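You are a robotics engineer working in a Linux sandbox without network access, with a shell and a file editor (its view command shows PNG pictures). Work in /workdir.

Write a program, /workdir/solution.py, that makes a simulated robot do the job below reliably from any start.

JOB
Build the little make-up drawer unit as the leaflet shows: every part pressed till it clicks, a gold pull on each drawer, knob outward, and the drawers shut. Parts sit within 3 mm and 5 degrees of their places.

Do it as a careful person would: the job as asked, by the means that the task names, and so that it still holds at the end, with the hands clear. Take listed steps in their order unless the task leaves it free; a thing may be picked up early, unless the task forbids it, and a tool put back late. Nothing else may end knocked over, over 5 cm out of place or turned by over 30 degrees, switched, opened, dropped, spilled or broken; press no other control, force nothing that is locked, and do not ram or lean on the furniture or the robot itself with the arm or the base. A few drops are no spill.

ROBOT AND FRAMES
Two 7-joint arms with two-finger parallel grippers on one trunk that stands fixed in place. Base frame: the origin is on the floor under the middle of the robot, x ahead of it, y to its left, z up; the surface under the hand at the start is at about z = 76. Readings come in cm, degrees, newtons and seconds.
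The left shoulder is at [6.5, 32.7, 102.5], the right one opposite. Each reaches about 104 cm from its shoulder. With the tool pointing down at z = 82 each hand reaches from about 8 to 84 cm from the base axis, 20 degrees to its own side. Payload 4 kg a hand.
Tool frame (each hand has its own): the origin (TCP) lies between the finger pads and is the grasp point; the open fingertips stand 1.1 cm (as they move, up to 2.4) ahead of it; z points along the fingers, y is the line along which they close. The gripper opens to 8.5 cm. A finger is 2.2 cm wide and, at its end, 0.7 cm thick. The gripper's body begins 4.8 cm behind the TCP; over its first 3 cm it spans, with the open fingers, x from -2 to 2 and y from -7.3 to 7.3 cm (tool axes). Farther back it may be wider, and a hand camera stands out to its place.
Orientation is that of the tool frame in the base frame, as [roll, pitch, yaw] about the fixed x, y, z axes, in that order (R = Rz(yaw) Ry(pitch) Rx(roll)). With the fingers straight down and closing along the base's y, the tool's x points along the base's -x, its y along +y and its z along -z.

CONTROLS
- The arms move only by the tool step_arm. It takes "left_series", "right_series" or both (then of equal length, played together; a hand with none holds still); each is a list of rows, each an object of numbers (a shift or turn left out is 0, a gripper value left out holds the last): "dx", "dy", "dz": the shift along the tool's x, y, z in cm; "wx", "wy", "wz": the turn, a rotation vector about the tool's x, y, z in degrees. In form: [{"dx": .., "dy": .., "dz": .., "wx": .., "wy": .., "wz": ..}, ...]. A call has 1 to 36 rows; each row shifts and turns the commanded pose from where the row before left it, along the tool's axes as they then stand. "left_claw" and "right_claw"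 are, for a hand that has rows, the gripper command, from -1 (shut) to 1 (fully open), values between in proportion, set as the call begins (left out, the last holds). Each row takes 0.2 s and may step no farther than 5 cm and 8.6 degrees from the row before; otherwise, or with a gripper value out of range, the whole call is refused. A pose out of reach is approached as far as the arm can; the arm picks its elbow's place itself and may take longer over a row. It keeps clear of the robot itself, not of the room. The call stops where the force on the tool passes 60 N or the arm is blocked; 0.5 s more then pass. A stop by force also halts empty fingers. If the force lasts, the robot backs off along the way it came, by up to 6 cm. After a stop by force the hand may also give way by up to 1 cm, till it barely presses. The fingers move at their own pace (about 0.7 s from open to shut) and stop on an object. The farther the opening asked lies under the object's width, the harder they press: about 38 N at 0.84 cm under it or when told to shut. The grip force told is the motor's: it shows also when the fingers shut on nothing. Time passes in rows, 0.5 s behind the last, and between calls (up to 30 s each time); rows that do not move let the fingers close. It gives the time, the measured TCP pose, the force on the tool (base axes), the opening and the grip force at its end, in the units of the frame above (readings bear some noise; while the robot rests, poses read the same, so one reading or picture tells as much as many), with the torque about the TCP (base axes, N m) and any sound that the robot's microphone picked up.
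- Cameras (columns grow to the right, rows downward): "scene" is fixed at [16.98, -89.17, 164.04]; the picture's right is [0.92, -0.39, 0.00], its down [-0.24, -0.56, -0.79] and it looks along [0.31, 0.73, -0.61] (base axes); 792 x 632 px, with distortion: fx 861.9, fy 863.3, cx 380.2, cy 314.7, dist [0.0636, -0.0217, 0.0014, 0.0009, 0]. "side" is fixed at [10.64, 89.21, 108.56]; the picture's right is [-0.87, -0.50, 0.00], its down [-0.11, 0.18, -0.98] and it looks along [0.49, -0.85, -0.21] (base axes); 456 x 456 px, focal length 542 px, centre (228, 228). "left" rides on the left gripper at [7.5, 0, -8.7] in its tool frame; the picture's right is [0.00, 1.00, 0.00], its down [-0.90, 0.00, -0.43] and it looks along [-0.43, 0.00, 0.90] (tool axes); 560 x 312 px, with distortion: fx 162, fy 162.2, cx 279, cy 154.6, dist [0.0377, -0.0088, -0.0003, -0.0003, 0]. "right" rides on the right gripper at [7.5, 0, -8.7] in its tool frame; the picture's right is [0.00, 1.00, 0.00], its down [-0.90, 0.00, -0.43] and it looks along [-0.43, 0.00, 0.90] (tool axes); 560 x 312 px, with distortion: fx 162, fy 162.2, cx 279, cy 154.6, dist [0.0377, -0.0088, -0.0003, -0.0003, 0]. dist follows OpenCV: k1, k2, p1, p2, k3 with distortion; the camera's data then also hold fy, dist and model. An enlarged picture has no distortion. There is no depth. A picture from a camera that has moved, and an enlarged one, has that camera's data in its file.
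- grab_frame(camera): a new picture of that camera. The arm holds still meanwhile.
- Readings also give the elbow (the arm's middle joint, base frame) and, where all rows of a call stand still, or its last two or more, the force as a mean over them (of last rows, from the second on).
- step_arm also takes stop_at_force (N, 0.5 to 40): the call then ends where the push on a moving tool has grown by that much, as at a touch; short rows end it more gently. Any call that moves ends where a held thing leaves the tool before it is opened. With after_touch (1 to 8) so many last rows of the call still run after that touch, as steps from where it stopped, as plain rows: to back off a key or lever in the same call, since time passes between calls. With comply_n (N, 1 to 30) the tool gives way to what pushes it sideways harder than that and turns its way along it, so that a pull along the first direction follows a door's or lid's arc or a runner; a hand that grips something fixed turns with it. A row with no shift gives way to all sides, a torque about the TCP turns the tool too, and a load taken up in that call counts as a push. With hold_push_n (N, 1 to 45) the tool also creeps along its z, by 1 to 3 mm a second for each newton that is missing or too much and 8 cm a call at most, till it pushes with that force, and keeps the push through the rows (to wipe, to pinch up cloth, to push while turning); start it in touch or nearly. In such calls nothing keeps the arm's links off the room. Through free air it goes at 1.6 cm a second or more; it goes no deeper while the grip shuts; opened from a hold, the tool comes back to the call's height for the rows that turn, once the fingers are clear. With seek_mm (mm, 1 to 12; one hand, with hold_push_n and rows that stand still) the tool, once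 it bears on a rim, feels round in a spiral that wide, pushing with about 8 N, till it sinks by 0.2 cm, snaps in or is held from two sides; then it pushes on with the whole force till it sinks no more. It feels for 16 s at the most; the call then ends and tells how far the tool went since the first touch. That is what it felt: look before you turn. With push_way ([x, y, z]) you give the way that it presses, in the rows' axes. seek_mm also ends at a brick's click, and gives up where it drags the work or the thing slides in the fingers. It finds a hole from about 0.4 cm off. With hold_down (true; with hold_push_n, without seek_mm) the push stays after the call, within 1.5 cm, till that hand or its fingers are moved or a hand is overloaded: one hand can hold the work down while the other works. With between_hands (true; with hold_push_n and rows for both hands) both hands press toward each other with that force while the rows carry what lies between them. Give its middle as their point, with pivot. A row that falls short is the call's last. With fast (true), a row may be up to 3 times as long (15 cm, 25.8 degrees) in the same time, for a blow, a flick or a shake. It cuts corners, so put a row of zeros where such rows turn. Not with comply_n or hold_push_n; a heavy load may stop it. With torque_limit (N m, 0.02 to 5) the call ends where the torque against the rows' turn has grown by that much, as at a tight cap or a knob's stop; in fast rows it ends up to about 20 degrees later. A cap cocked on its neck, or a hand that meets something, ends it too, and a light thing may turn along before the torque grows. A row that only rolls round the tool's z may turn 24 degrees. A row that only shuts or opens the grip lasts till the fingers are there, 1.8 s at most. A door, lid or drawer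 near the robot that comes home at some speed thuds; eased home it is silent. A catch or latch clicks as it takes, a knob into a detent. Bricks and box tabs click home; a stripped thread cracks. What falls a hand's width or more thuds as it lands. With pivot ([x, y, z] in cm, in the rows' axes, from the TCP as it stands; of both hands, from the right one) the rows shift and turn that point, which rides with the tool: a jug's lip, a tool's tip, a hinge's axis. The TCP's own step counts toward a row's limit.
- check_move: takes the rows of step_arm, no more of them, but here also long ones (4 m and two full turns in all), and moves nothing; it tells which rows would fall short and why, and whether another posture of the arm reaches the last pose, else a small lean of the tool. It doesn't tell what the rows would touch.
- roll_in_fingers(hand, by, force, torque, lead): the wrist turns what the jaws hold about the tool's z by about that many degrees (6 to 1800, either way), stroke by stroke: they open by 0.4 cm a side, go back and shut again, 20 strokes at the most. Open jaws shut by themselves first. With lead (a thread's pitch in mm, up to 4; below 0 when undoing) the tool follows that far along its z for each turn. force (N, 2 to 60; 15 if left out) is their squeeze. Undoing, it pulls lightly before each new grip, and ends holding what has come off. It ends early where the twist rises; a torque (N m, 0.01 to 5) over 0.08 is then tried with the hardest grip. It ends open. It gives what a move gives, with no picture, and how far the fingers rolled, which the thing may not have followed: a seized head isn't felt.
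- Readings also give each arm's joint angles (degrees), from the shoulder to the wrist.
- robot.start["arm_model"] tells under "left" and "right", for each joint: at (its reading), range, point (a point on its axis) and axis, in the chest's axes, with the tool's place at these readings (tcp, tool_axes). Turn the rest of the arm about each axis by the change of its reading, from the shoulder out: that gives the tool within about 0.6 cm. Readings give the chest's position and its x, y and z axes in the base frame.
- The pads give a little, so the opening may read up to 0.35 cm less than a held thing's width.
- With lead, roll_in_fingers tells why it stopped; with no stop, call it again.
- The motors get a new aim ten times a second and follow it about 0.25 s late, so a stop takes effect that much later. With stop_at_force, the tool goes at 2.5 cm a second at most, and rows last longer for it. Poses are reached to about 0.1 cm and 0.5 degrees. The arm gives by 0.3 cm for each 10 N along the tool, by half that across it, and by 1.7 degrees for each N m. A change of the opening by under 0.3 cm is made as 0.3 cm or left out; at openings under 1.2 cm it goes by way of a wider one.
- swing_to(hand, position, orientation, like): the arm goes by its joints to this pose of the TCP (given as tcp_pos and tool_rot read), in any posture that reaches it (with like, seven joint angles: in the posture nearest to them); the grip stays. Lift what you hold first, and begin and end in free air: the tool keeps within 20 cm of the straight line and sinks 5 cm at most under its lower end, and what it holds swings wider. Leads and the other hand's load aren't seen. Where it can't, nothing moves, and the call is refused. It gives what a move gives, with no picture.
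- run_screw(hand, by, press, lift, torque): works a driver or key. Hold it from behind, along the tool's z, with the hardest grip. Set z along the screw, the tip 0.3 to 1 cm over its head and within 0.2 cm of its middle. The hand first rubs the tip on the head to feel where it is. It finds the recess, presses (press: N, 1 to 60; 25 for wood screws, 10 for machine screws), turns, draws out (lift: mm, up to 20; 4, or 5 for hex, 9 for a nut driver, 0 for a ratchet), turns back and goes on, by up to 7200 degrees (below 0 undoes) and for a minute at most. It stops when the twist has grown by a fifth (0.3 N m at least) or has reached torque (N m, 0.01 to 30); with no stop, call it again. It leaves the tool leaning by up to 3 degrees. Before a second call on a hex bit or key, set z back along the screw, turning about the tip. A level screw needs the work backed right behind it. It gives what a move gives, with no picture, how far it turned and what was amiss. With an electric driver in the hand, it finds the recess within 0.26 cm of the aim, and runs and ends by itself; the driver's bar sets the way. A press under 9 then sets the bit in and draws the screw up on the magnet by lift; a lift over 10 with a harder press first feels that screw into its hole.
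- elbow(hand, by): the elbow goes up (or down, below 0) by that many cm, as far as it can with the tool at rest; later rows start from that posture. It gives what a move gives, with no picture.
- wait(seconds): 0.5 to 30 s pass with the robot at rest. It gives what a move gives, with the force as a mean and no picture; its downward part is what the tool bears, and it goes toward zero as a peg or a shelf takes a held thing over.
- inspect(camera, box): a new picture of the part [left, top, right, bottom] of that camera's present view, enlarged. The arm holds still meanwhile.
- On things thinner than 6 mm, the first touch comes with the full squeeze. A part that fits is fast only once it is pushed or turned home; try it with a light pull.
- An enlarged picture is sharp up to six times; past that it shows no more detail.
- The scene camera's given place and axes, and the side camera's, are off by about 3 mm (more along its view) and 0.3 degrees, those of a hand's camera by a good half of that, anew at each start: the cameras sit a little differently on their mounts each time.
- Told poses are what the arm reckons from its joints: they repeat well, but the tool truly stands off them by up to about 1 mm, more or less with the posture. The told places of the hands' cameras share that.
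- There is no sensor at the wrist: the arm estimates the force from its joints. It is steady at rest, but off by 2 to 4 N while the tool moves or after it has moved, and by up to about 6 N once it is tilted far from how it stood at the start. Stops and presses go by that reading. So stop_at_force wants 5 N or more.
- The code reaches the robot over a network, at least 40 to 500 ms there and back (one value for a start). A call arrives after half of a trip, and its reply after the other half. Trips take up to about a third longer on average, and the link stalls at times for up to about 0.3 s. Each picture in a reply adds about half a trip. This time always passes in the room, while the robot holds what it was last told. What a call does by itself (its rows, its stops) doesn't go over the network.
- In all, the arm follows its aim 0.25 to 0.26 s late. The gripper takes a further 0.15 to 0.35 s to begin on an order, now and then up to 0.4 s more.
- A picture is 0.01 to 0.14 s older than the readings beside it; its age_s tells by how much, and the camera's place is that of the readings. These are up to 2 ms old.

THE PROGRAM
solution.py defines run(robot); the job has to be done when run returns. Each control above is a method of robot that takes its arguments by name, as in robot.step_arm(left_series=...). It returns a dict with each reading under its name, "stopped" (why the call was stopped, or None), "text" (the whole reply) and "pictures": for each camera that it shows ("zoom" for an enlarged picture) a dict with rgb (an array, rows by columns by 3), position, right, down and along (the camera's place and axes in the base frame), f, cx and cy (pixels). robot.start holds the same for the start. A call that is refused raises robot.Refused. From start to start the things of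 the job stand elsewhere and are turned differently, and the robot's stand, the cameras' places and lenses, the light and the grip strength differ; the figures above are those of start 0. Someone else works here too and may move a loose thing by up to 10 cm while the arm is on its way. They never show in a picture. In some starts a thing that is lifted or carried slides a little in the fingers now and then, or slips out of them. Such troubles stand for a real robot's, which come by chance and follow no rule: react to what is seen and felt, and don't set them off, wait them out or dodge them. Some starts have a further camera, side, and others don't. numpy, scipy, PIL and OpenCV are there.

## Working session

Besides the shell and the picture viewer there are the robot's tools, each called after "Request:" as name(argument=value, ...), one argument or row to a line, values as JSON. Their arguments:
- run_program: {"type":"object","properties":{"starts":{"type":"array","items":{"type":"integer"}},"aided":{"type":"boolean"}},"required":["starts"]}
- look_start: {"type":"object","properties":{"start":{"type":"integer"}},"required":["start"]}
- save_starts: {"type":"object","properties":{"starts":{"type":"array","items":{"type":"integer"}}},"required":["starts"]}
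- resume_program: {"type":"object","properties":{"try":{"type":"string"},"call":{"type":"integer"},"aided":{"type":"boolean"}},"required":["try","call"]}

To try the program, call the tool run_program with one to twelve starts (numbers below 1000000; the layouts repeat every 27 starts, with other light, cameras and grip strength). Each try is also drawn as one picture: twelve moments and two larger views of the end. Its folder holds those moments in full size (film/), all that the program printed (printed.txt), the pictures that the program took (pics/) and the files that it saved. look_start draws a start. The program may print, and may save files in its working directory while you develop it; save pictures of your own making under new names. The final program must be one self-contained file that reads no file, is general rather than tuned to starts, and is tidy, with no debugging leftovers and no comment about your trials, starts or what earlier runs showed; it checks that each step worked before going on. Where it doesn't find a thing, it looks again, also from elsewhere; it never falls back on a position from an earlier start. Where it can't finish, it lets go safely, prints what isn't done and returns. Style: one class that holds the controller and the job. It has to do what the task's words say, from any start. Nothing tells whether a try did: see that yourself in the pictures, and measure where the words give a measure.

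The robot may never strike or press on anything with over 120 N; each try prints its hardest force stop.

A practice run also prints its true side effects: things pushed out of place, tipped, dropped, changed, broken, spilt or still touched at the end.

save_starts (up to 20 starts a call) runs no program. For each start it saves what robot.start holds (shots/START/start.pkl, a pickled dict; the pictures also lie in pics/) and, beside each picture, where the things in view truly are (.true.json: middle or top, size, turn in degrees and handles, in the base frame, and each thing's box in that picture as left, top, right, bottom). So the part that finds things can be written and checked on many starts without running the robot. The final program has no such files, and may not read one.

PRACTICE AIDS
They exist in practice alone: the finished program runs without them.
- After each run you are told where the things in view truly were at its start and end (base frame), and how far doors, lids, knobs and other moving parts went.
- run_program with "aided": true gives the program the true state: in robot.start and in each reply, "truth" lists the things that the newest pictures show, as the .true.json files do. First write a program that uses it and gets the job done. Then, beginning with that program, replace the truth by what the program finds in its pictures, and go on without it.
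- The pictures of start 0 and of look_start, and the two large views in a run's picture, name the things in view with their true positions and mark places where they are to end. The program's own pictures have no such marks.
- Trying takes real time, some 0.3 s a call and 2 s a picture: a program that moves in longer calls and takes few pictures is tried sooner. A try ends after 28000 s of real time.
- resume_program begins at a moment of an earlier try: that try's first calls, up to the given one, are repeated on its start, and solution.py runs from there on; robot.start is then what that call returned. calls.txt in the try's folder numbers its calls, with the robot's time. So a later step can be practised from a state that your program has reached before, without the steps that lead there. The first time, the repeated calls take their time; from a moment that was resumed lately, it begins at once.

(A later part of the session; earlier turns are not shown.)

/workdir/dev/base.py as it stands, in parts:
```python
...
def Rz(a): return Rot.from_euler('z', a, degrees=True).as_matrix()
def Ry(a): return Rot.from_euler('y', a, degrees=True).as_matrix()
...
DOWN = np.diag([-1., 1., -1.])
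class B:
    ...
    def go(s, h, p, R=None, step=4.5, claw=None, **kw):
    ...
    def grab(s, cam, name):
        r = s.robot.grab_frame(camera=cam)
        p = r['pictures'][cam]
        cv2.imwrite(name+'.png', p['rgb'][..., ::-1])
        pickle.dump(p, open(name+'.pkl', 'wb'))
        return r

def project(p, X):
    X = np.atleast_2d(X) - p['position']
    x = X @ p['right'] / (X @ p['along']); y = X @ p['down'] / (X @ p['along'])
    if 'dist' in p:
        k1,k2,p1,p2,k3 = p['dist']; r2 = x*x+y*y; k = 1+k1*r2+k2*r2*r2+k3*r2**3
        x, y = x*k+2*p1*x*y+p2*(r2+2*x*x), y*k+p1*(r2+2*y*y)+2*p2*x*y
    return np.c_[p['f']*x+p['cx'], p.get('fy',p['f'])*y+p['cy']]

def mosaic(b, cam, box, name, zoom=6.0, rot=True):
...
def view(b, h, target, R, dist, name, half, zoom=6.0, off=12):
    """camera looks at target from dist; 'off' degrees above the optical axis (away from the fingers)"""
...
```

View /workdir/runs/004_start0/leaflet.png

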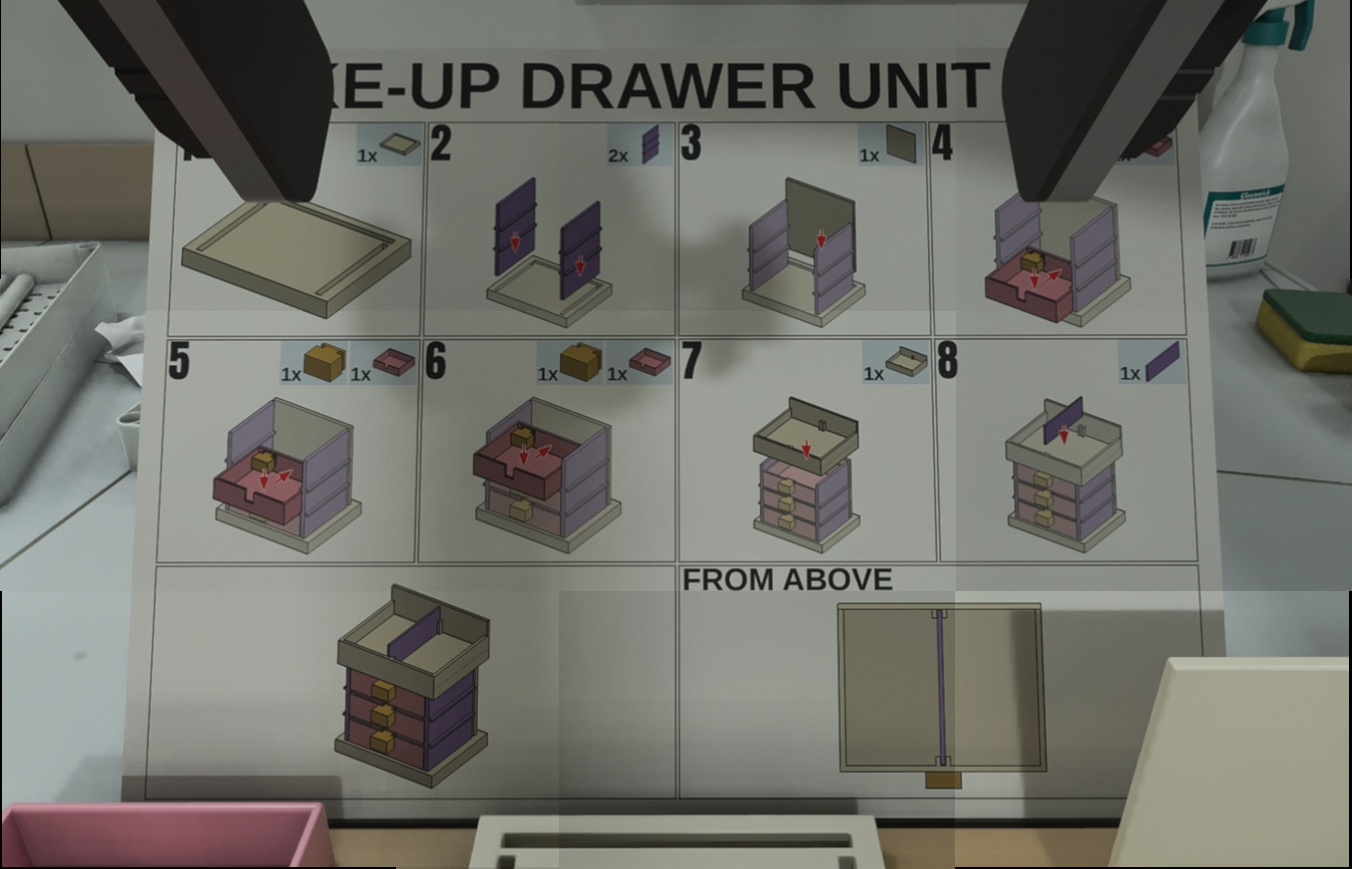

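View /workdir/runs/004_start0/plinth.png

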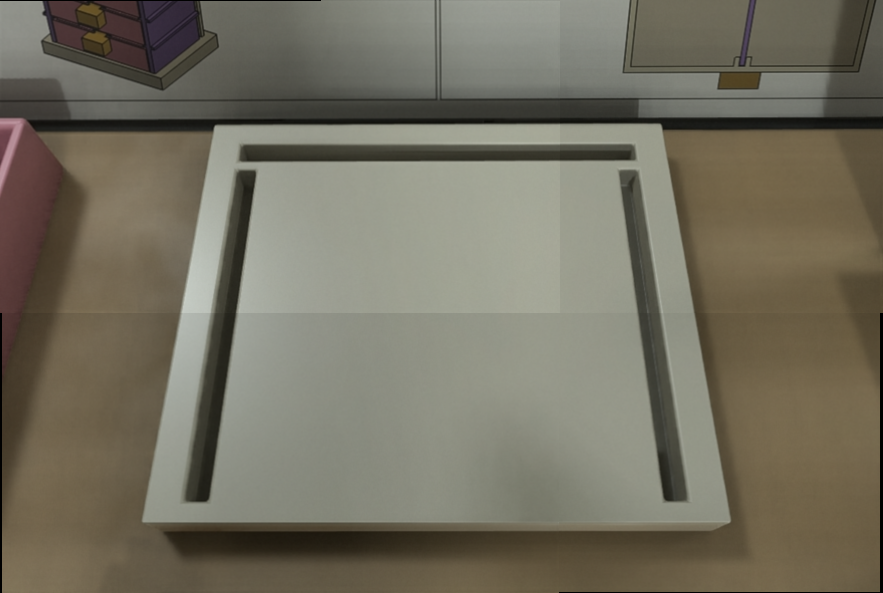

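View /workdir/runs/004_start0/tray.png

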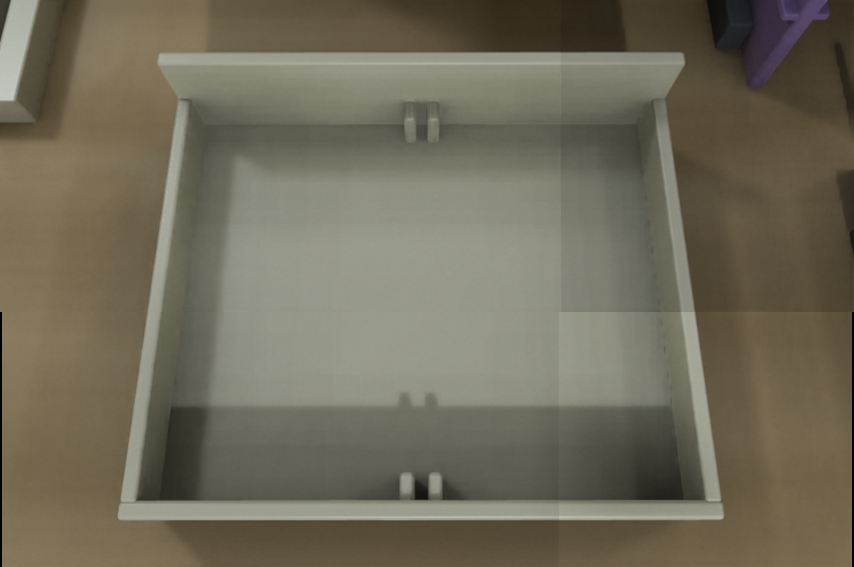

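View /workdir/runs/004_start0/drawer2.png

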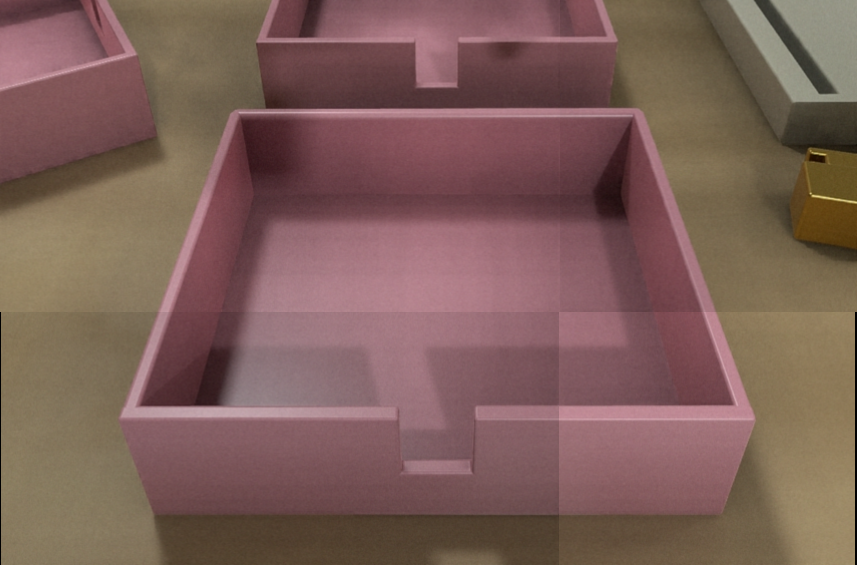

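View /workdir/runs/004_start0/pulls.png

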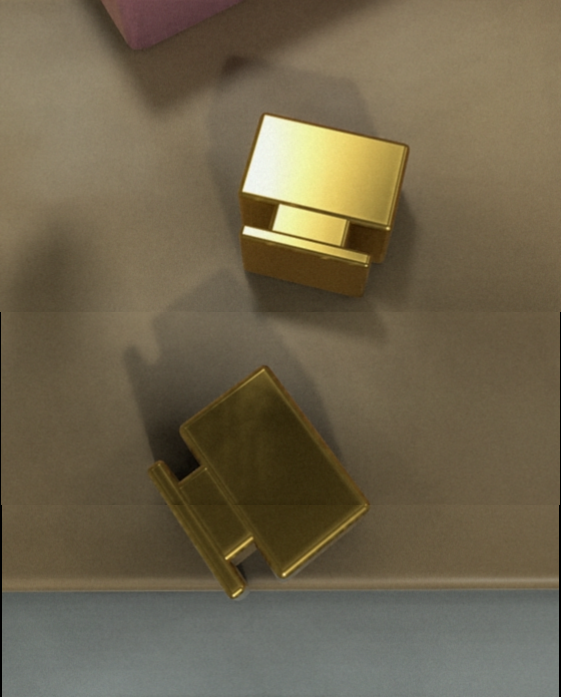

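```bash
cd /workdir; cat dev/base.py > solution.py; cat >> solution.py <<'EOF'

def run(robot):
    b = B(robot)
    b.go('left', [45,50,112])
    view(b,'right',[67.7,-25.1,83], DOWN@Ry(-50), 30, 'sides_front', (7,8), zoom=6)
    b.go('right', [45,-25,100], DOWN)
    view(b,'right',[55.3,-25.5,78.6], DOWN@Ry(-20), 18, 'div', (4,6), zoom=6)
    b.go('right', [55,-25,100], DOWN)
    view(b,'right',[67.7,-25.1,89], DOWN@Ry(10), 18, 'sides_top', (6,6), zoom=5)
    b.go('right', [60,-35,100], DOWN)
    view(b,'right',[63,-27,82], Rz(90)@DOWN@Ry(-35), 28, 'sides_side', (13,8), zoom=5)
    b.go('right', [55,-30,105], DOWN)
    view(b,'right',[69.3,-11.5,83], DOWN@Ry(-35), 28, 'back', (8,8), zoom=5)
    b.go('right', [45,-15,100], DOWN)
    view(b,'right',[56.1,-11.5,79.5], DOWN@Ry(-50), 24, 'tray_front', (8,6), zoom=5)
    b.go('right', [45,-30,110], DOWN)
    view(b,'left',[58.6,14.6,77.7], DOWN@Ry(-45), 15, 'pull1', (3,2), zoom=6)
    b.go('left', [50,30,95], DOWN)
    view(b,'left',[52.4,39.5,77.7], DOWN@Ry(-55), 15, 'pulls2', (3,3), zoom=6)
    b.go('left', [50,30,100], DOWN)
    view(b,'left',[58.1,-11.5,79.5], Rz(-90)@DOWN@Ry(-40), 28, 'tray_side', (14,8), zoom=5)
    b.go('left', [50,30,105], DOWN)
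    b.go('right', [66,8,100], DOWN @ Ry(-30)); robot.wait(seconds=1)
    b.grab('right','l')
    mosaic(b,'right',[150,60,410,230],'leaflet')
EOF
```

```text
(no output)
```

Request:
run_program(
  starts=[0],
  aided=true,
)

```text
start 0: the program ran to its end; ended at 74 s after 82 calls; force stops 0; side effects: none; picture: runs/005_start0/film.png
truly, at the start (base frame, cm): pink drawer middle [55.1, 25.5, 78.4], turned -90.0 degrees; pink drawer middle [67.9, 25.5, 78.4], turned -90.0 degrees; pink drawer middle [64.8, 41.0, 78.4], turned 30.0 degrees; ribbed side panel middle [67.7, -22.4, 83.0], turned -90.0 degrees; ribbed side panel middle [67.7, -27.9, 83.0], turned -90.0 degrees; plain back panel middle [69.3, -11.5, 83.0], turned -90.0 degrees; cream top tray middle [56.1, -11.5, 79.5], turned -90.0 degrees; divider middle [55.3, -25.5, 78.6], turned -90.0 degrees; gold drawer pull middle [50.3, 40.0, 77.7], turned 37.0 degrees; gold drawer pull middle [58.6, 14.6, 77.7], turned -105.0 degrees; gold drawer pull middle [54.5, 39.0, 77.7], turned 76.0 degrees; drawer kit board middle [61.5, 8.0, 77.2], turned -90.0 degrees; cream plinth middle [67.6, 8.0, 77.7], turned -90.0 degrees
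truly, at the end (base frame, cm): pink drawer middle [55.1, 25.5, 78.4], turned -90.0 degrees; pink drawer middle [67.9, 25.5, 78.4], turned -90.0 degrees; pink drawer middle [64.8, 41.0, 78.4], turned 30.0 degrees; ribbed side panel middle [67.7, -22.4, 83.0], turned -90.0 degrees; ribbed side panel middle [67.7, -27.9, 83.0], turned -90.0 degrees; plain back panel middle [69.3, -11.5, 83.0], turned -90.0 degrees; cream top tray middle [56.1, -11.5, 79.5], turned -90.0 degrees; divider middle [55.3, -25.5, 78.6], turned -90.0 degrees; gold drawer pull middle [50.3, 40.0, 77.7], turned 37.0 degrees; gold drawer pull middle [58.6, 14.6, 77.7], turned -105.0 degrees; gold drawer pull middle [54.5, 39.0, 77.7], turned 76.0 degrees; cream plinth middle [67.6, 8.0, 77.7], turned -90.0 degrees; drawer kit leaflet middle [84.3, 8.0, 89.3], turned -90.0 degrees; drawer kit board middle [61.5, 8.0, 77.2], turned -90.0 degrees; eye pencil middle [96.9, -1.8, 83.5], turned -89.0 degrees; lip crayon middle [99.4, -1.7, 82.7], turned -91.0 degrees
sides_front tcp [ 52.3 -25.1  96.6]
div tcp [ 55.4 -25.5  88. ]
sides_top tcp [ 72.5 -25.1  97.1]
sides_side tcp [ 63.  -36.8  97.7]
back tcp [ 59.5 -11.5  98.7]
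tray_front tcp [ 46.1 -11.5  90.4]
pull1 tcp [57.3 14.6 84.7]
pulls2 tcp [49.9 39.5 84.4]
tray_side tcp [58.1 -0.3 94.3]
```

View /workdir/runs/005_start0/sides_front.png

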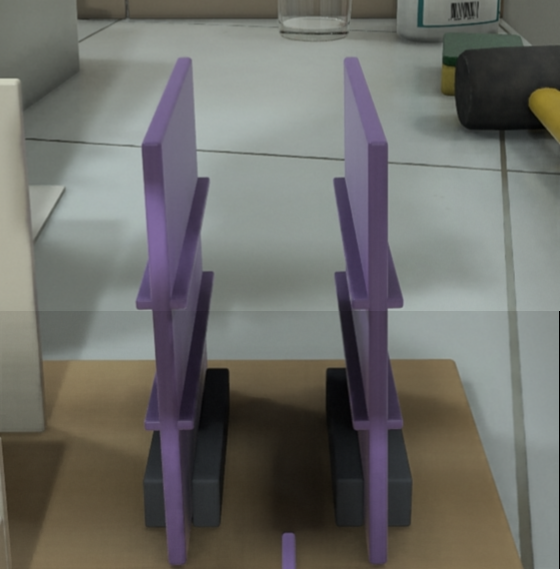

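View /workdir/runs/005_start0/sides_side.png

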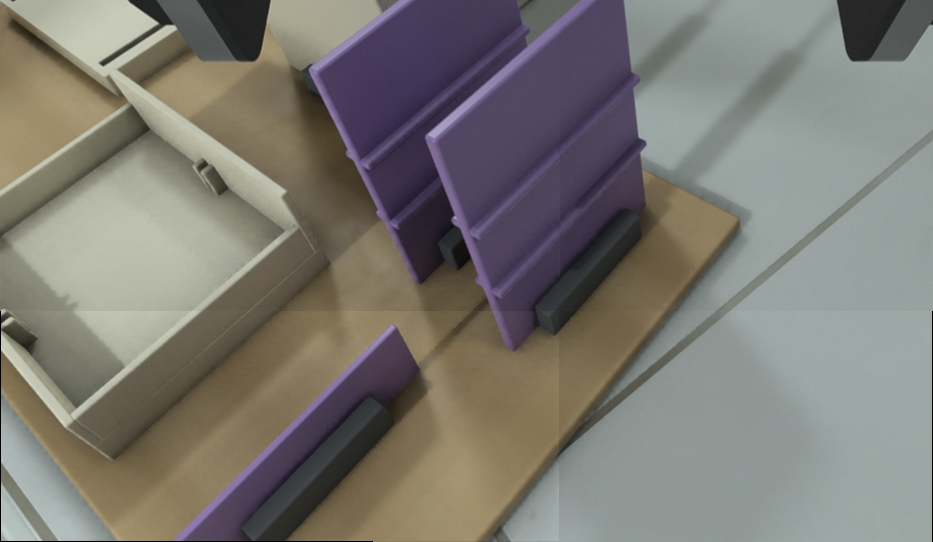

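View /workdir/runs/005_start0/tray_side.png

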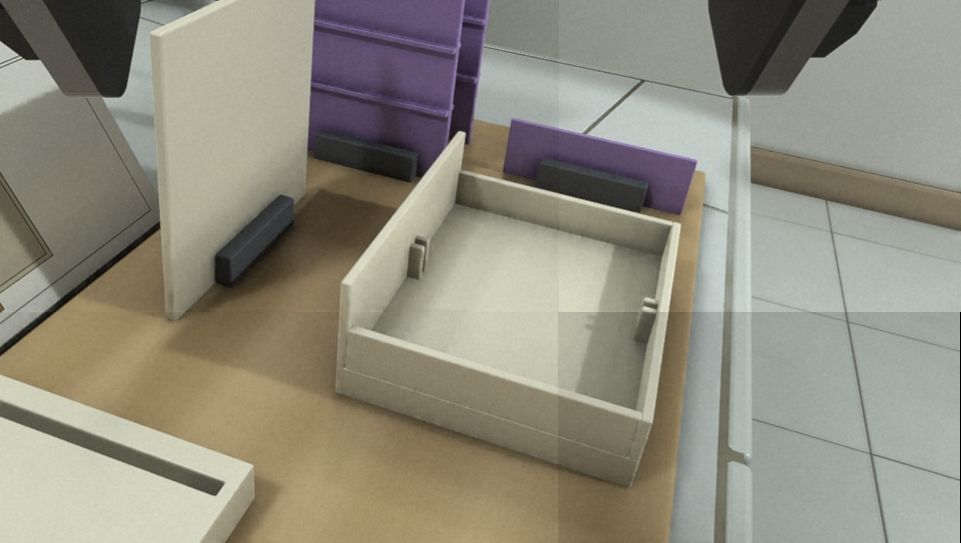

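View /workdir/runs/005_start0/leaflet.png

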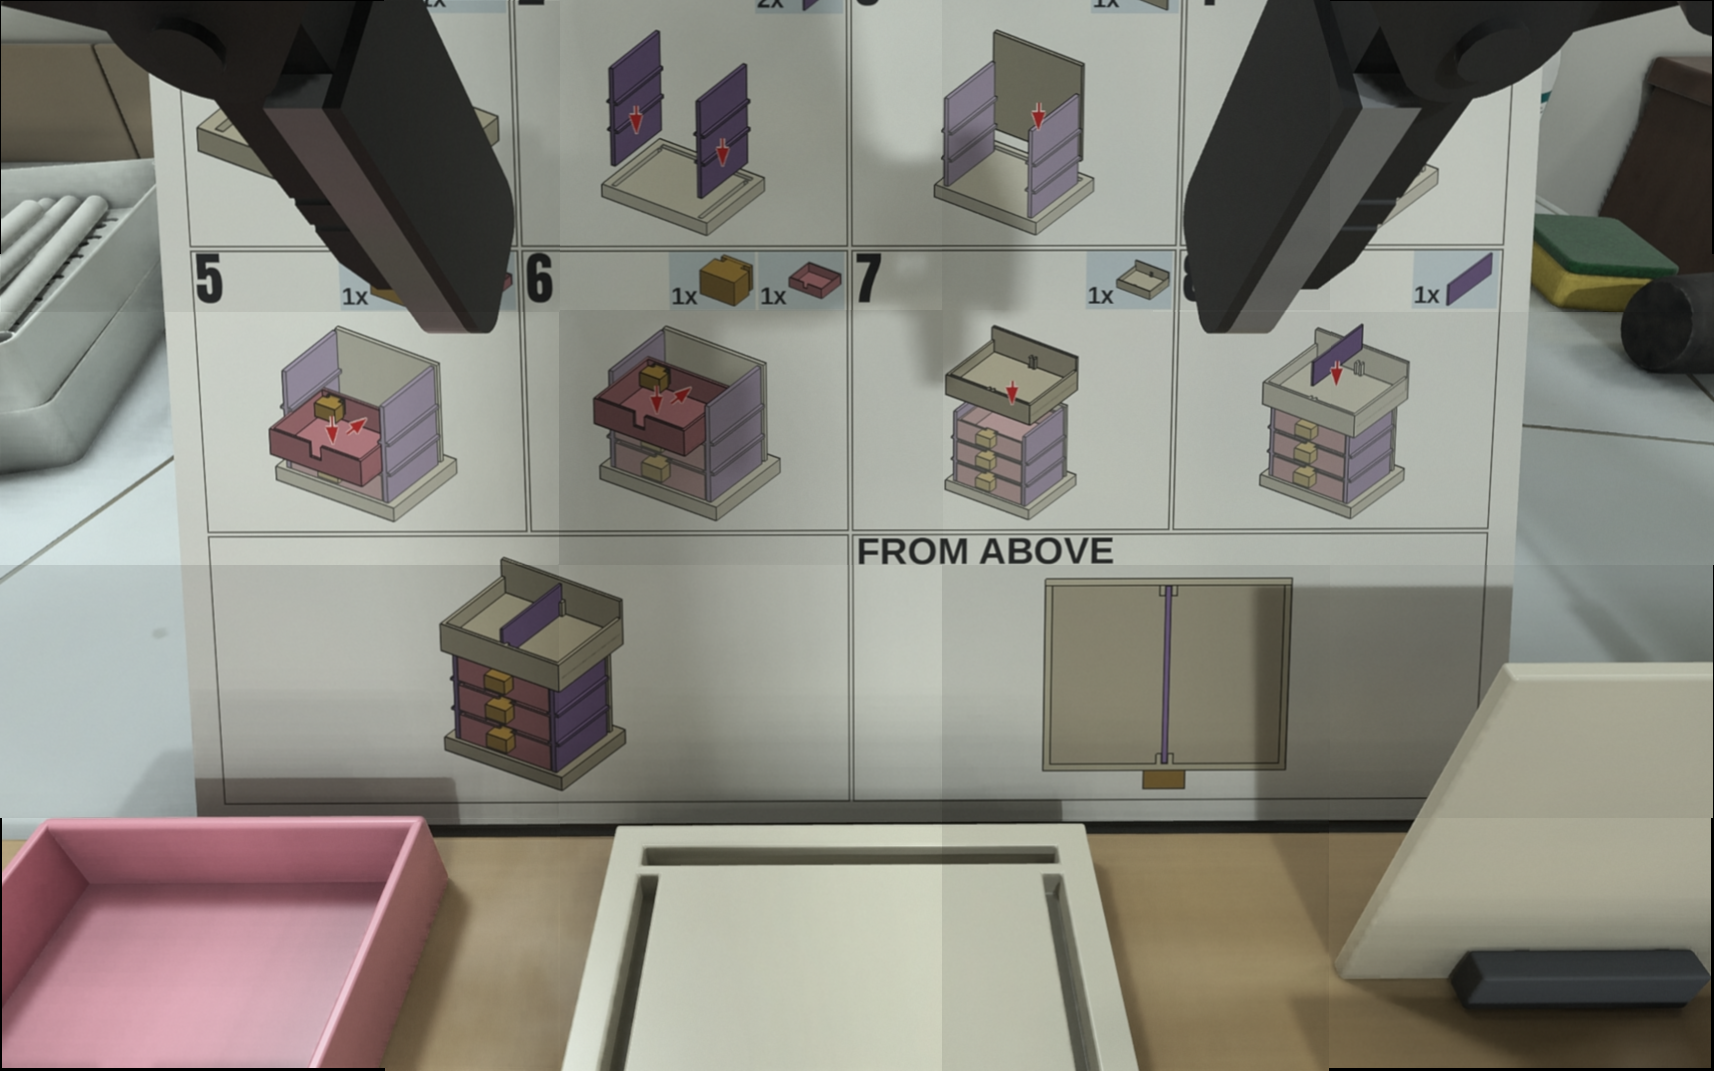

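View /workdir/runs/005_start0/pulls2.png

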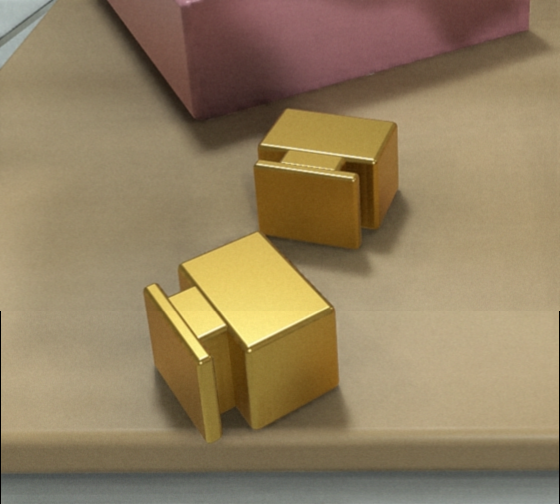

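```bash
cd /workdir; cat > dev/tools.py <<'EOF'
import sys; sys.path.insert(0,'/workdir/dev')
from base import *
def load(f): return pickle.load(open(f,'rb'))
def rectify(p, o, ux, uy, ext, res=0.015, grid=1.0):
    """plane image: columns along ux, rows along uy; ext=(u0,u1,v0,v1)"""
    u = np.arange(ext[0],ext[1],res); v = np.arange(ext[2],ext[3],res)
    U,V = np.meshgrid(u,v)
    X = np.array(o,float)+U[...,None]*np.array(ux,float)+V[...,None]*np.array(uy,float)
    q = project(p, X.reshape(-1,3)).reshape(*U.shape,2).astype(np.float32)
    im = cv2.remap(p['rgb'], q[...,0], q[...,1], cv2.INTER_CUBIC)
    return im,u,v
def gridded(im,u,v,grid=1.0):
    im=im.copy()
    for g in np.arange(np.ceil(u[0]/grid)*grid,u[-1],grid):
        i=int(round((g-u[0])/(u[1]-u[0]))); im[::6,i]=(0,255,255); cv2.putText(im,'%g'%g,(i+2,12),0,0.4,(255,255,0))
    for g in np.arange(np.ceil(v[0]/grid)*grid,v[-1],grid):
        i=int(round((g-v[0])/(v[1]-v[0]))); im[i,::6]=(0,255,255); cv2.putText(im,'%g'%g,(2,i-2),0,0.4,(255,255,0))
    return im
def edges(prof,u,thr=1.5):
    from scipy.ndimage import gaussian_filter1d
    g=np.linalg.norm(gaussian_filter1d(prof.astype(float),1.2,axis=0,order=1),axis=-1)
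    return [(round(float(u[i]),3),round(float(g[i]),1)) for i in range(1,len(g)-1) if g[i]>thr and g[i]>=g[i-1] and g[i]>g[i+1]]
def save(f,im): cv2.imwrite(f,im[...,::-1])
EOF
cat > /tmp/m.py <<'EOF'
import sys; sys.path.insert(0,'/workdir/dev')
from tools import *
def scan(p,o,ux,uy,ext,rows,cols,thr=1.5,w=0.1):
    im,u,v=rectify(p,o,ux,uy,ext)
    for r in rows: print(' row',r,edges(im[abs(v-r)<w].mean(0),u,thr))
    for c in cols: print(' col',c,edges(im[:,abs(u-c)<w].mean(1),v,thr))
    return gridded(im,u,v)
for n in ('plinth','plinth2'):
    print(n);p=load(f'runs/004_start0/{n}.pkl')
    a=scan(p,[67.6,8,78.5],[0,1,0],[1,0,0],(-8,8,-6.5,6.5),[-4,0,3,4.75],[-5.75,1,5.75])
print('tray'); p=load('runs/004_start0/tray.pkl')
b=scan(p,[56.1,-11.5,80.5],[0,1,0],[1,0,0],(-8,8,-6.5,6.5),[-4,0,3,-4.8],[-3,3,0.35])
print('drawer'); p=load('runs/004_start0/drawer.pkl')
c=scan(p,[55.1,25.5,79.9],[0,1,0],[1,0,0],(-8,8,-6.5,6.5),[-4.55,0,3],[-3,3])
p=load('runs/004_start0/drawer2.pkl')
d=scan(p,[50.4,25.5,76.9],[0,1,0],[0,0,-1],(-8,8,-6.5,6.5),[-2.3,-0.5],[-3,0,3])
save('view/a.png',np.vstack([np.hstack([a,b]),np.hstack([c,d])]))
EOF
python3 /tmp/m.py
```

```text
plinth
 row -4 [(-7.145, 2.7), (-7.07, 2.1), (-6.815, 29.6), (-5.99, 2.9), (-5.885, 22.4), (-5.645, 2.8), (-5.555, 6.6), (-5.315, 34.1), (5.515, 36.3), (5.815, 7.2), (6.1, 17.6), (6.19, 12.7), (7.015, 21.7)]
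 row 0 [(-7.13, 3.2), (-6.83, 29.8), (-5.99, 7.6), (-5.9, 23.6), (-5.66, 4.0), (-5.6, 4.1), (-5.555, 7.4), (-5.3, 27.2), (-3.245, 4.0), (5.515, 43.1), (5.83, 8.9), (5.92, 1.9), (6.1, 19.6), (6.205, 22.8), (6.91, 1.7), (7.0, 30.5)]
 row 3 [(-7.13, 3.1), (-6.83, 31.9), (-5.99, 3.6), (-5.9, 23.9), (-5.645, 5.6), (-5.555, 3.1), (-5.315, 29.7), (-3.485, 3.8), (5.515, 45.3), (5.83, 7.5), (5.92, 2.7), (6.1, 21.9), (6.205, 11.5), (7.015, 26.8), (7.105, 1.8)]
 row 4.75 [(-6.815, 21.9), (-6.005, 2.2), (-5.93, 12.0), (-5.84, 8.1), (-3.635, 4.6), (6.055, 9.4), (6.145, 13.7), (7.03, 25.2)]
 col -5.75 [(-6.32, 2.7), (-6.23, 1.9), (-5.99, 1.6), (-5.945, 1.7), (-5.72, 22.0), (-5.555, 14.2), (-5.105, 26.0), (-0.515, 1.6), (3.475, 2.1), (3.655, 2.4), (3.895, 22.1), (4.0, 3.0), (4.225, 28.5), (4.57, 6.2), (4.795, 23.6), (4.885, 3.3), (5.545, 39.1), (5.755, 8.3), (6.415, 10.0), (6.475, 8.4)]
 col 1 [(-6.41, 2.5), (-6.335, 4.1), (-6.215, 3.3), (-5.72, 22.1), (-5.615, 3.3), (-5.54, 24.0), (-0.485, 8.6), (4.12, 1.9), (4.21, 40.1), (4.315, 2.7), (4.435, 1.8), (4.585, 5.1), (4.795, 21.4), (5.545, 39.7), (5.65, 2.9), (5.755, 10.6), (6.415, 8.1), (6.475, 6.0)]
 col 5.75 [(-6.35, 3.7), (-6.245, 4.7), (-5.72, 12.1), (-5.615, 4.7), (-5.54, 35.0), (-5.105, 42.7), (-0.485, 2.6), (3.43, 1.9), (3.745, 1.7), (3.925, 26.5), (4.21, 36.1), (4.315, 2.7), (4.435, 1.5), (4.81, 24.4), (5.545, 33.6), (5.74, 15.7), (5.845, 2.0), (6.415, 9.8), (6.475, 3.4)]
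plinth2
 row -4 [(-6.89, 3.3), (-6.755, 32.2), (-5.915, 4.5), (-5.825, 22.8), (-5.495, 1.8), (-5.45, 4.7), (-5.405, 8.5), (-5.24, 37.3), (-2.375, 8.6), (5.545, 48.9), (5.785, 6.4), (6.13, 19.0), (6.235, 25.2), (7.045, 32.9)]
 row 0 [(-6.98, 1.8), (-6.89, 2.7), (-6.755, 26.3), (-5.81, 21.0), (-5.72, 2.3), (-5.495, 1.9), (-5.405, 3.6), (-5.24, 32.4), (-2.87, 2.7), (5.56, 43.2), (5.695, 1.6), (5.785, 6.3), (5.89, 1.6), (6.13, 17.2), (7.06, 25.8)]
 row 3 [(-6.92, 2.4), (-6.845, 2.1), (-6.755, 30.4), (-5.81, 20.4), (-5.705, 2.1), (-5.54, 10.0), (-5.39, 7.1), (-5.24, 30.5), (-3.2, 3.1), (5.56, 42.2), (5.86, 4.2), (5.965, 1.5), (6.145, 16.8), (7.075, 25.5)]
 row 4.75 [(-6.755, 31.1), (-5.87, 3.4), (-5.75, 3.0), (-3.395, 3.5), (6.1, 4.8), (6.205, 3.6), (7.075, 37.3)]
 col -5.75 [(-6.29, 33.9), (-6.215, 21.1), (-5.945, 2.0), (-5.615, 16.7), (-5.165, 30.6), (-4.34, 1.6), (-1.13, 1.8), (3.79, 16.1), (4.135, 23.2), (4.69, 14.9), (4.795, 2.7), (5.335, 2.4), (5.44, 33.6), (5.605, 1.8), (5.68, 11.3), (5.77, 22.6)]
 col 1 [(-6.32, 23.4), (-6.23, 20.5), (-5.825, 1.5), (-5.615, 23.5), (-5.525, 1.6), (-1.13, 10.5), (4.015, 1.5), (4.12, 31.9), (4.225, 2.1), (4.3, 4.6), (4.675, 16.4), (4.78, 6.5), (5.44, 25.4), (5.68, 9.0), (5.77, 13.9)]
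 col 5.75 [(-6.335, 17.1), (-6.245, 10.2), (-6.14, 1.6), (-6.05, 1.7), (-5.93, 1.6), (-5.6, 53.7), (-5.195, 65.7), (-1.13, 3.5), (3.85, 15.6), (3.955, 2.2), (4.015, 2.9), (4.12, 31.1), (4.21, 2.0), (4.75, 20.7), (4.855, 3.4), (5.425, 22.6), (5.68, 10.0), (5.755, 11.4)]
tray
 row -4 [(-6.635, 26.1), (-6.29, 21.1), (-5.795, 8.4), (-3.065, 2.9), (5.065, 2.3), (5.2, 4.4), (6.04, 8.7), (6.28, 1.9), (6.445, 2.1), (6.55, 18.8), (6.91, 26.8)]
 row 0 [(-6.635, 25.0), (-6.38, 2.4), (-6.305, 13.2), (-5.81, 2.8), (-5.75, 1.7), (-5.66, 1.6), (-3.395, 5.9), (5.14, 3.9), (5.98, 1.6), (6.58, 13.7), (6.91, 25.8)]
 row 3 [(-6.65, 25.9), (-6.38, 2.8), (-6.305, 15.7), (-5.93, 2.8), (-5.795, 2.7), (-3.605, 5.7), (5.14, 3.6), (5.98, 2.1), (6.175, 1.6), (6.445, 1.7), (6.58, 14.1), (6.91, 23.6)]
 row -4.8 [(-6.65, 26.6), (-6.29, 23.0), (-6.11, 1.6), (-6.05, 1.8), (-5.795, 9.2), (-4.775, 2.0), (-3.005, 2.5), (-0.455, 3.1), (-0.35, 28.6), (-0.05, 29.2), (0.085, 3.0), (0.145, 2.4), (0.28, 26.2), (0.61, 27.7), (0.715, 1.6), (5.17, 3.2), (6.025, 6.4), (6.31, 1.6), (6.55, 23.3), (6.91, 27.4)]
 col -3 [(-6.455, 51.8), (-5.54, 45.3), (-5.45, 12.1), (-5.21, 11.7), (-5.135, 20.9), (-3.125, 9.1), (1.21, 1.6), (2.83, 1.8), (3.235, 1.7), (4.195, 3.1), (4.33, 1.7), (4.54, 1.8), (5.785, 1.5), (6.055, 10.6), (6.145, 6.1), (6.46, 31.2)]
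 col 3 [(-6.455, 48.8), (-5.54, 46.2), (-5.465, 6.8), (-5.195, 11.9), (-5.135, 19.6), (-3.125, 6.8), (2.515, 2.1), (2.65, 1.5), (2.77, 1.6), (2.83, 1.8), (3.25, 2.3), (4.18, 5.9), (4.315, 2.0), (6.055, 8.5), (6.13, 4.4), (6.46, 19.7)]
 col 0.35 [(-6.455, 49.2), (-5.54, 47.4), (-5.45, 12.6), (-5.195, 11.5), (-5.135, 24.4), (-5.0, 8.6), (-4.76, 1.8), (-4.625, 7.0), (-4.565, 9.1), (-3.125, 3.7), (-3.05, 2.3), (-2.945, 2.0), (-2.84, 2.0), (2.515, 2.0), (2.83, 2.3), (3.25, 2.4), (3.43, 1.7), (3.565, 1.9), (3.64, 4.0), (4.3, 2.5), (4.39, 6.3), (4.885, 12.7), (6.055, 11.7), (6.13, 8.0), (6.46, 21.4)]
drawer
 row -4.55 [(-7.97, 36.2), (-5.615, 6.8), (-2.45, 10.7), (-0.845, 7.6), (-0.8, 2.2), (-0.755, 1.7), (-0.71, 2.7), (-0.605, 1.5), (0.055, 1.7), (0.445, 2.5), (0.505, 3.9), (4.465, 4.4), (5.26, 10.6), (5.605, 1.5)]
 row 0 [(-5.885, 2.1), (-5.72, 2.6), (-5.6, 13.7), (-5.525, 1.6), (-5.42, 3.1), (-5.345, 17.5), (-4.565, 2.1), (-4.37, 1.8), (-3.875, 4.0), (-3.605, 1.9), (-2.795, 2.8), (-0.98, 2.1), (3.58, 2.8), (3.67, 5.7), (3.82, 7.1), (4.33, 3.8), (4.435, 1.7), (4.9, 1.5), (5.005, 17.3), (5.245, 21.4), (5.455, 3.0), (5.56, 2.0), (7.375, 1.6)]
 row 3 [(-7.985, 1.6), (-7.88, 1.7), (-5.585, 14.7), (-5.405, 9.2), (-5.345, 27.0), (-5.12, 2.2), (-4.895, 1.9), (-4.79, 5.4), (-4.715, 3.2), (-4.58, 8.1), (-3.905, 5.2), (-3.02, 3.3), (-1.955, 1.5), (-0.77, 1.5), (0.505, 1.5), (3.415, 1.6), (3.985, 1.5), (4.315, 5.2), (4.72, 2.0), (5.05, 29.7), (5.23, 31.8), (5.47, 1.7), (5.515, 2.0)]
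 col -3 [(-5.51, 42.8), (-5.15, 1.6), (-4.58, 27.1), (-4.52, 11.6), (-4.28, 18.5), (-3.575, 1.9), (-3.5, 1.6), (-2.615, 1.8), (-2.165, 1.6), (-1.325, 3.8), (-0.935, 4.6), (2.2, 2.2), (2.365, 3.1), (2.545, 1.8), (3.295, 7.4), (3.625, 2.0), (3.88, 1.5), (4.39, 1.8), (4.54, 23.4), (4.6, 13.9), (4.885, 20.5), (5.215, 1.6), (5.38, 3.2), (5.515, 4.1), (5.74, 1.5), (5.95, 1.5), (6.295, 1.8), (6.445, 1.7)]
 col 3 [(-5.525, 47.9), (-5.285, 1.8), (-4.595, 26.3), (-4.535, 5.5), (-4.31, 13.7), (-3.47, 1.9), (-2.66, 1.8), (-2.135, 1.6), (-1.34, 3.8), (-1.25, 2.5), (-0.935, 4.6), (2.335, 7.3), (2.395, 8.4), (2.455, 6.7), (3.28, 3.7), (3.505, 1.5), (4.315, 1.7), (4.525, 11.2), (4.675, 19.9), (4.75, 20.1), (4.855, 20.3), (5.185, 1.6), (5.35, 3.9), (5.5, 5.2), (5.59, 3.6), (6.175, 1.7), (6.295, 2.4), (6.445, 2.2)]
 row -2.3 [(-7.52, 50.9), (-6.125, 2.7), (-6.02, 1.8), (-5.855, 3.1), (-5.78, 2.6), (-5.72, 3.6), (-5.6, 20.3), (-2.345, 12.2), (-0.995, 1.5), (-0.875, 9.6), (-0.83, 7.3), (-0.53, 1.7), (-0.395, 1.7), (-0.29, 1.6), (0.43, 5.2), (1.72, 1.5), (4.75, 1.5), (5.185, 4.9), (5.605, 1.5), (7.45, 46.7)]
 row -0.5 [(-7.985, 1.8), (-6.785, 1.7), (-6.68, 2.3), (-6.635, 2.4), (-6.5, 2.6), (-6.425, 2.1), (-6.365, 1.8), (-6.05, 1.9), (-5.9, 1.9), (-5.6, 10.6), (-2.495, 11.1), (0.31, 1.7), (0.355, 2.8), (0.415, 1.7), (1.585, 1.9), (3.43, 1.7), (4.21, 1.6), (5.17, 12.7), (5.335, 1.9), (7.69, 1.7), (7.975, 16.9)]
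 col -3 [(-5.87, 10.0), (-5.735, 1.7), (-5.09, 4.3), (-3.59, 23.6), (-3.245, 6.8), (-3.185, 17.5), (-2.405, 1.6), (-1.25, 1.7), (-0.365, 2.0), (-0.215, 9.1), (1.6, 2.8), (1.66, 43.1)]
 col 0 [(-5.87, 7.2), (-2.93, 4.1), (-2.135, 1.6), (-2.015, 11.4), (-1.685, 4.5), (-1.58, 11.5), (-0.23, 11.7), (-0.125, 2.1), (1.6, 2.7), (1.66, 37.4)]
 col 3 [(-5.885, 6.4), (-5.105, 2.3), (-4.835, 2.1), (-4.745, 2.8), (-4.655, 2.8), (-4.55, 2.3), (-4.46, 2.2), (-4.355, 2.2), (-4.175, 1.8), (-3.65, 1.9), (-3.605, 3.8), (-3.545, 18.5), (-3.275, 17.1), (-3.2, 7.6), (-1.235, 1.6), (-0.365, 1.7), (-0.23, 5.0), (1.6, 3.0), (1.66, 35.4)]
```

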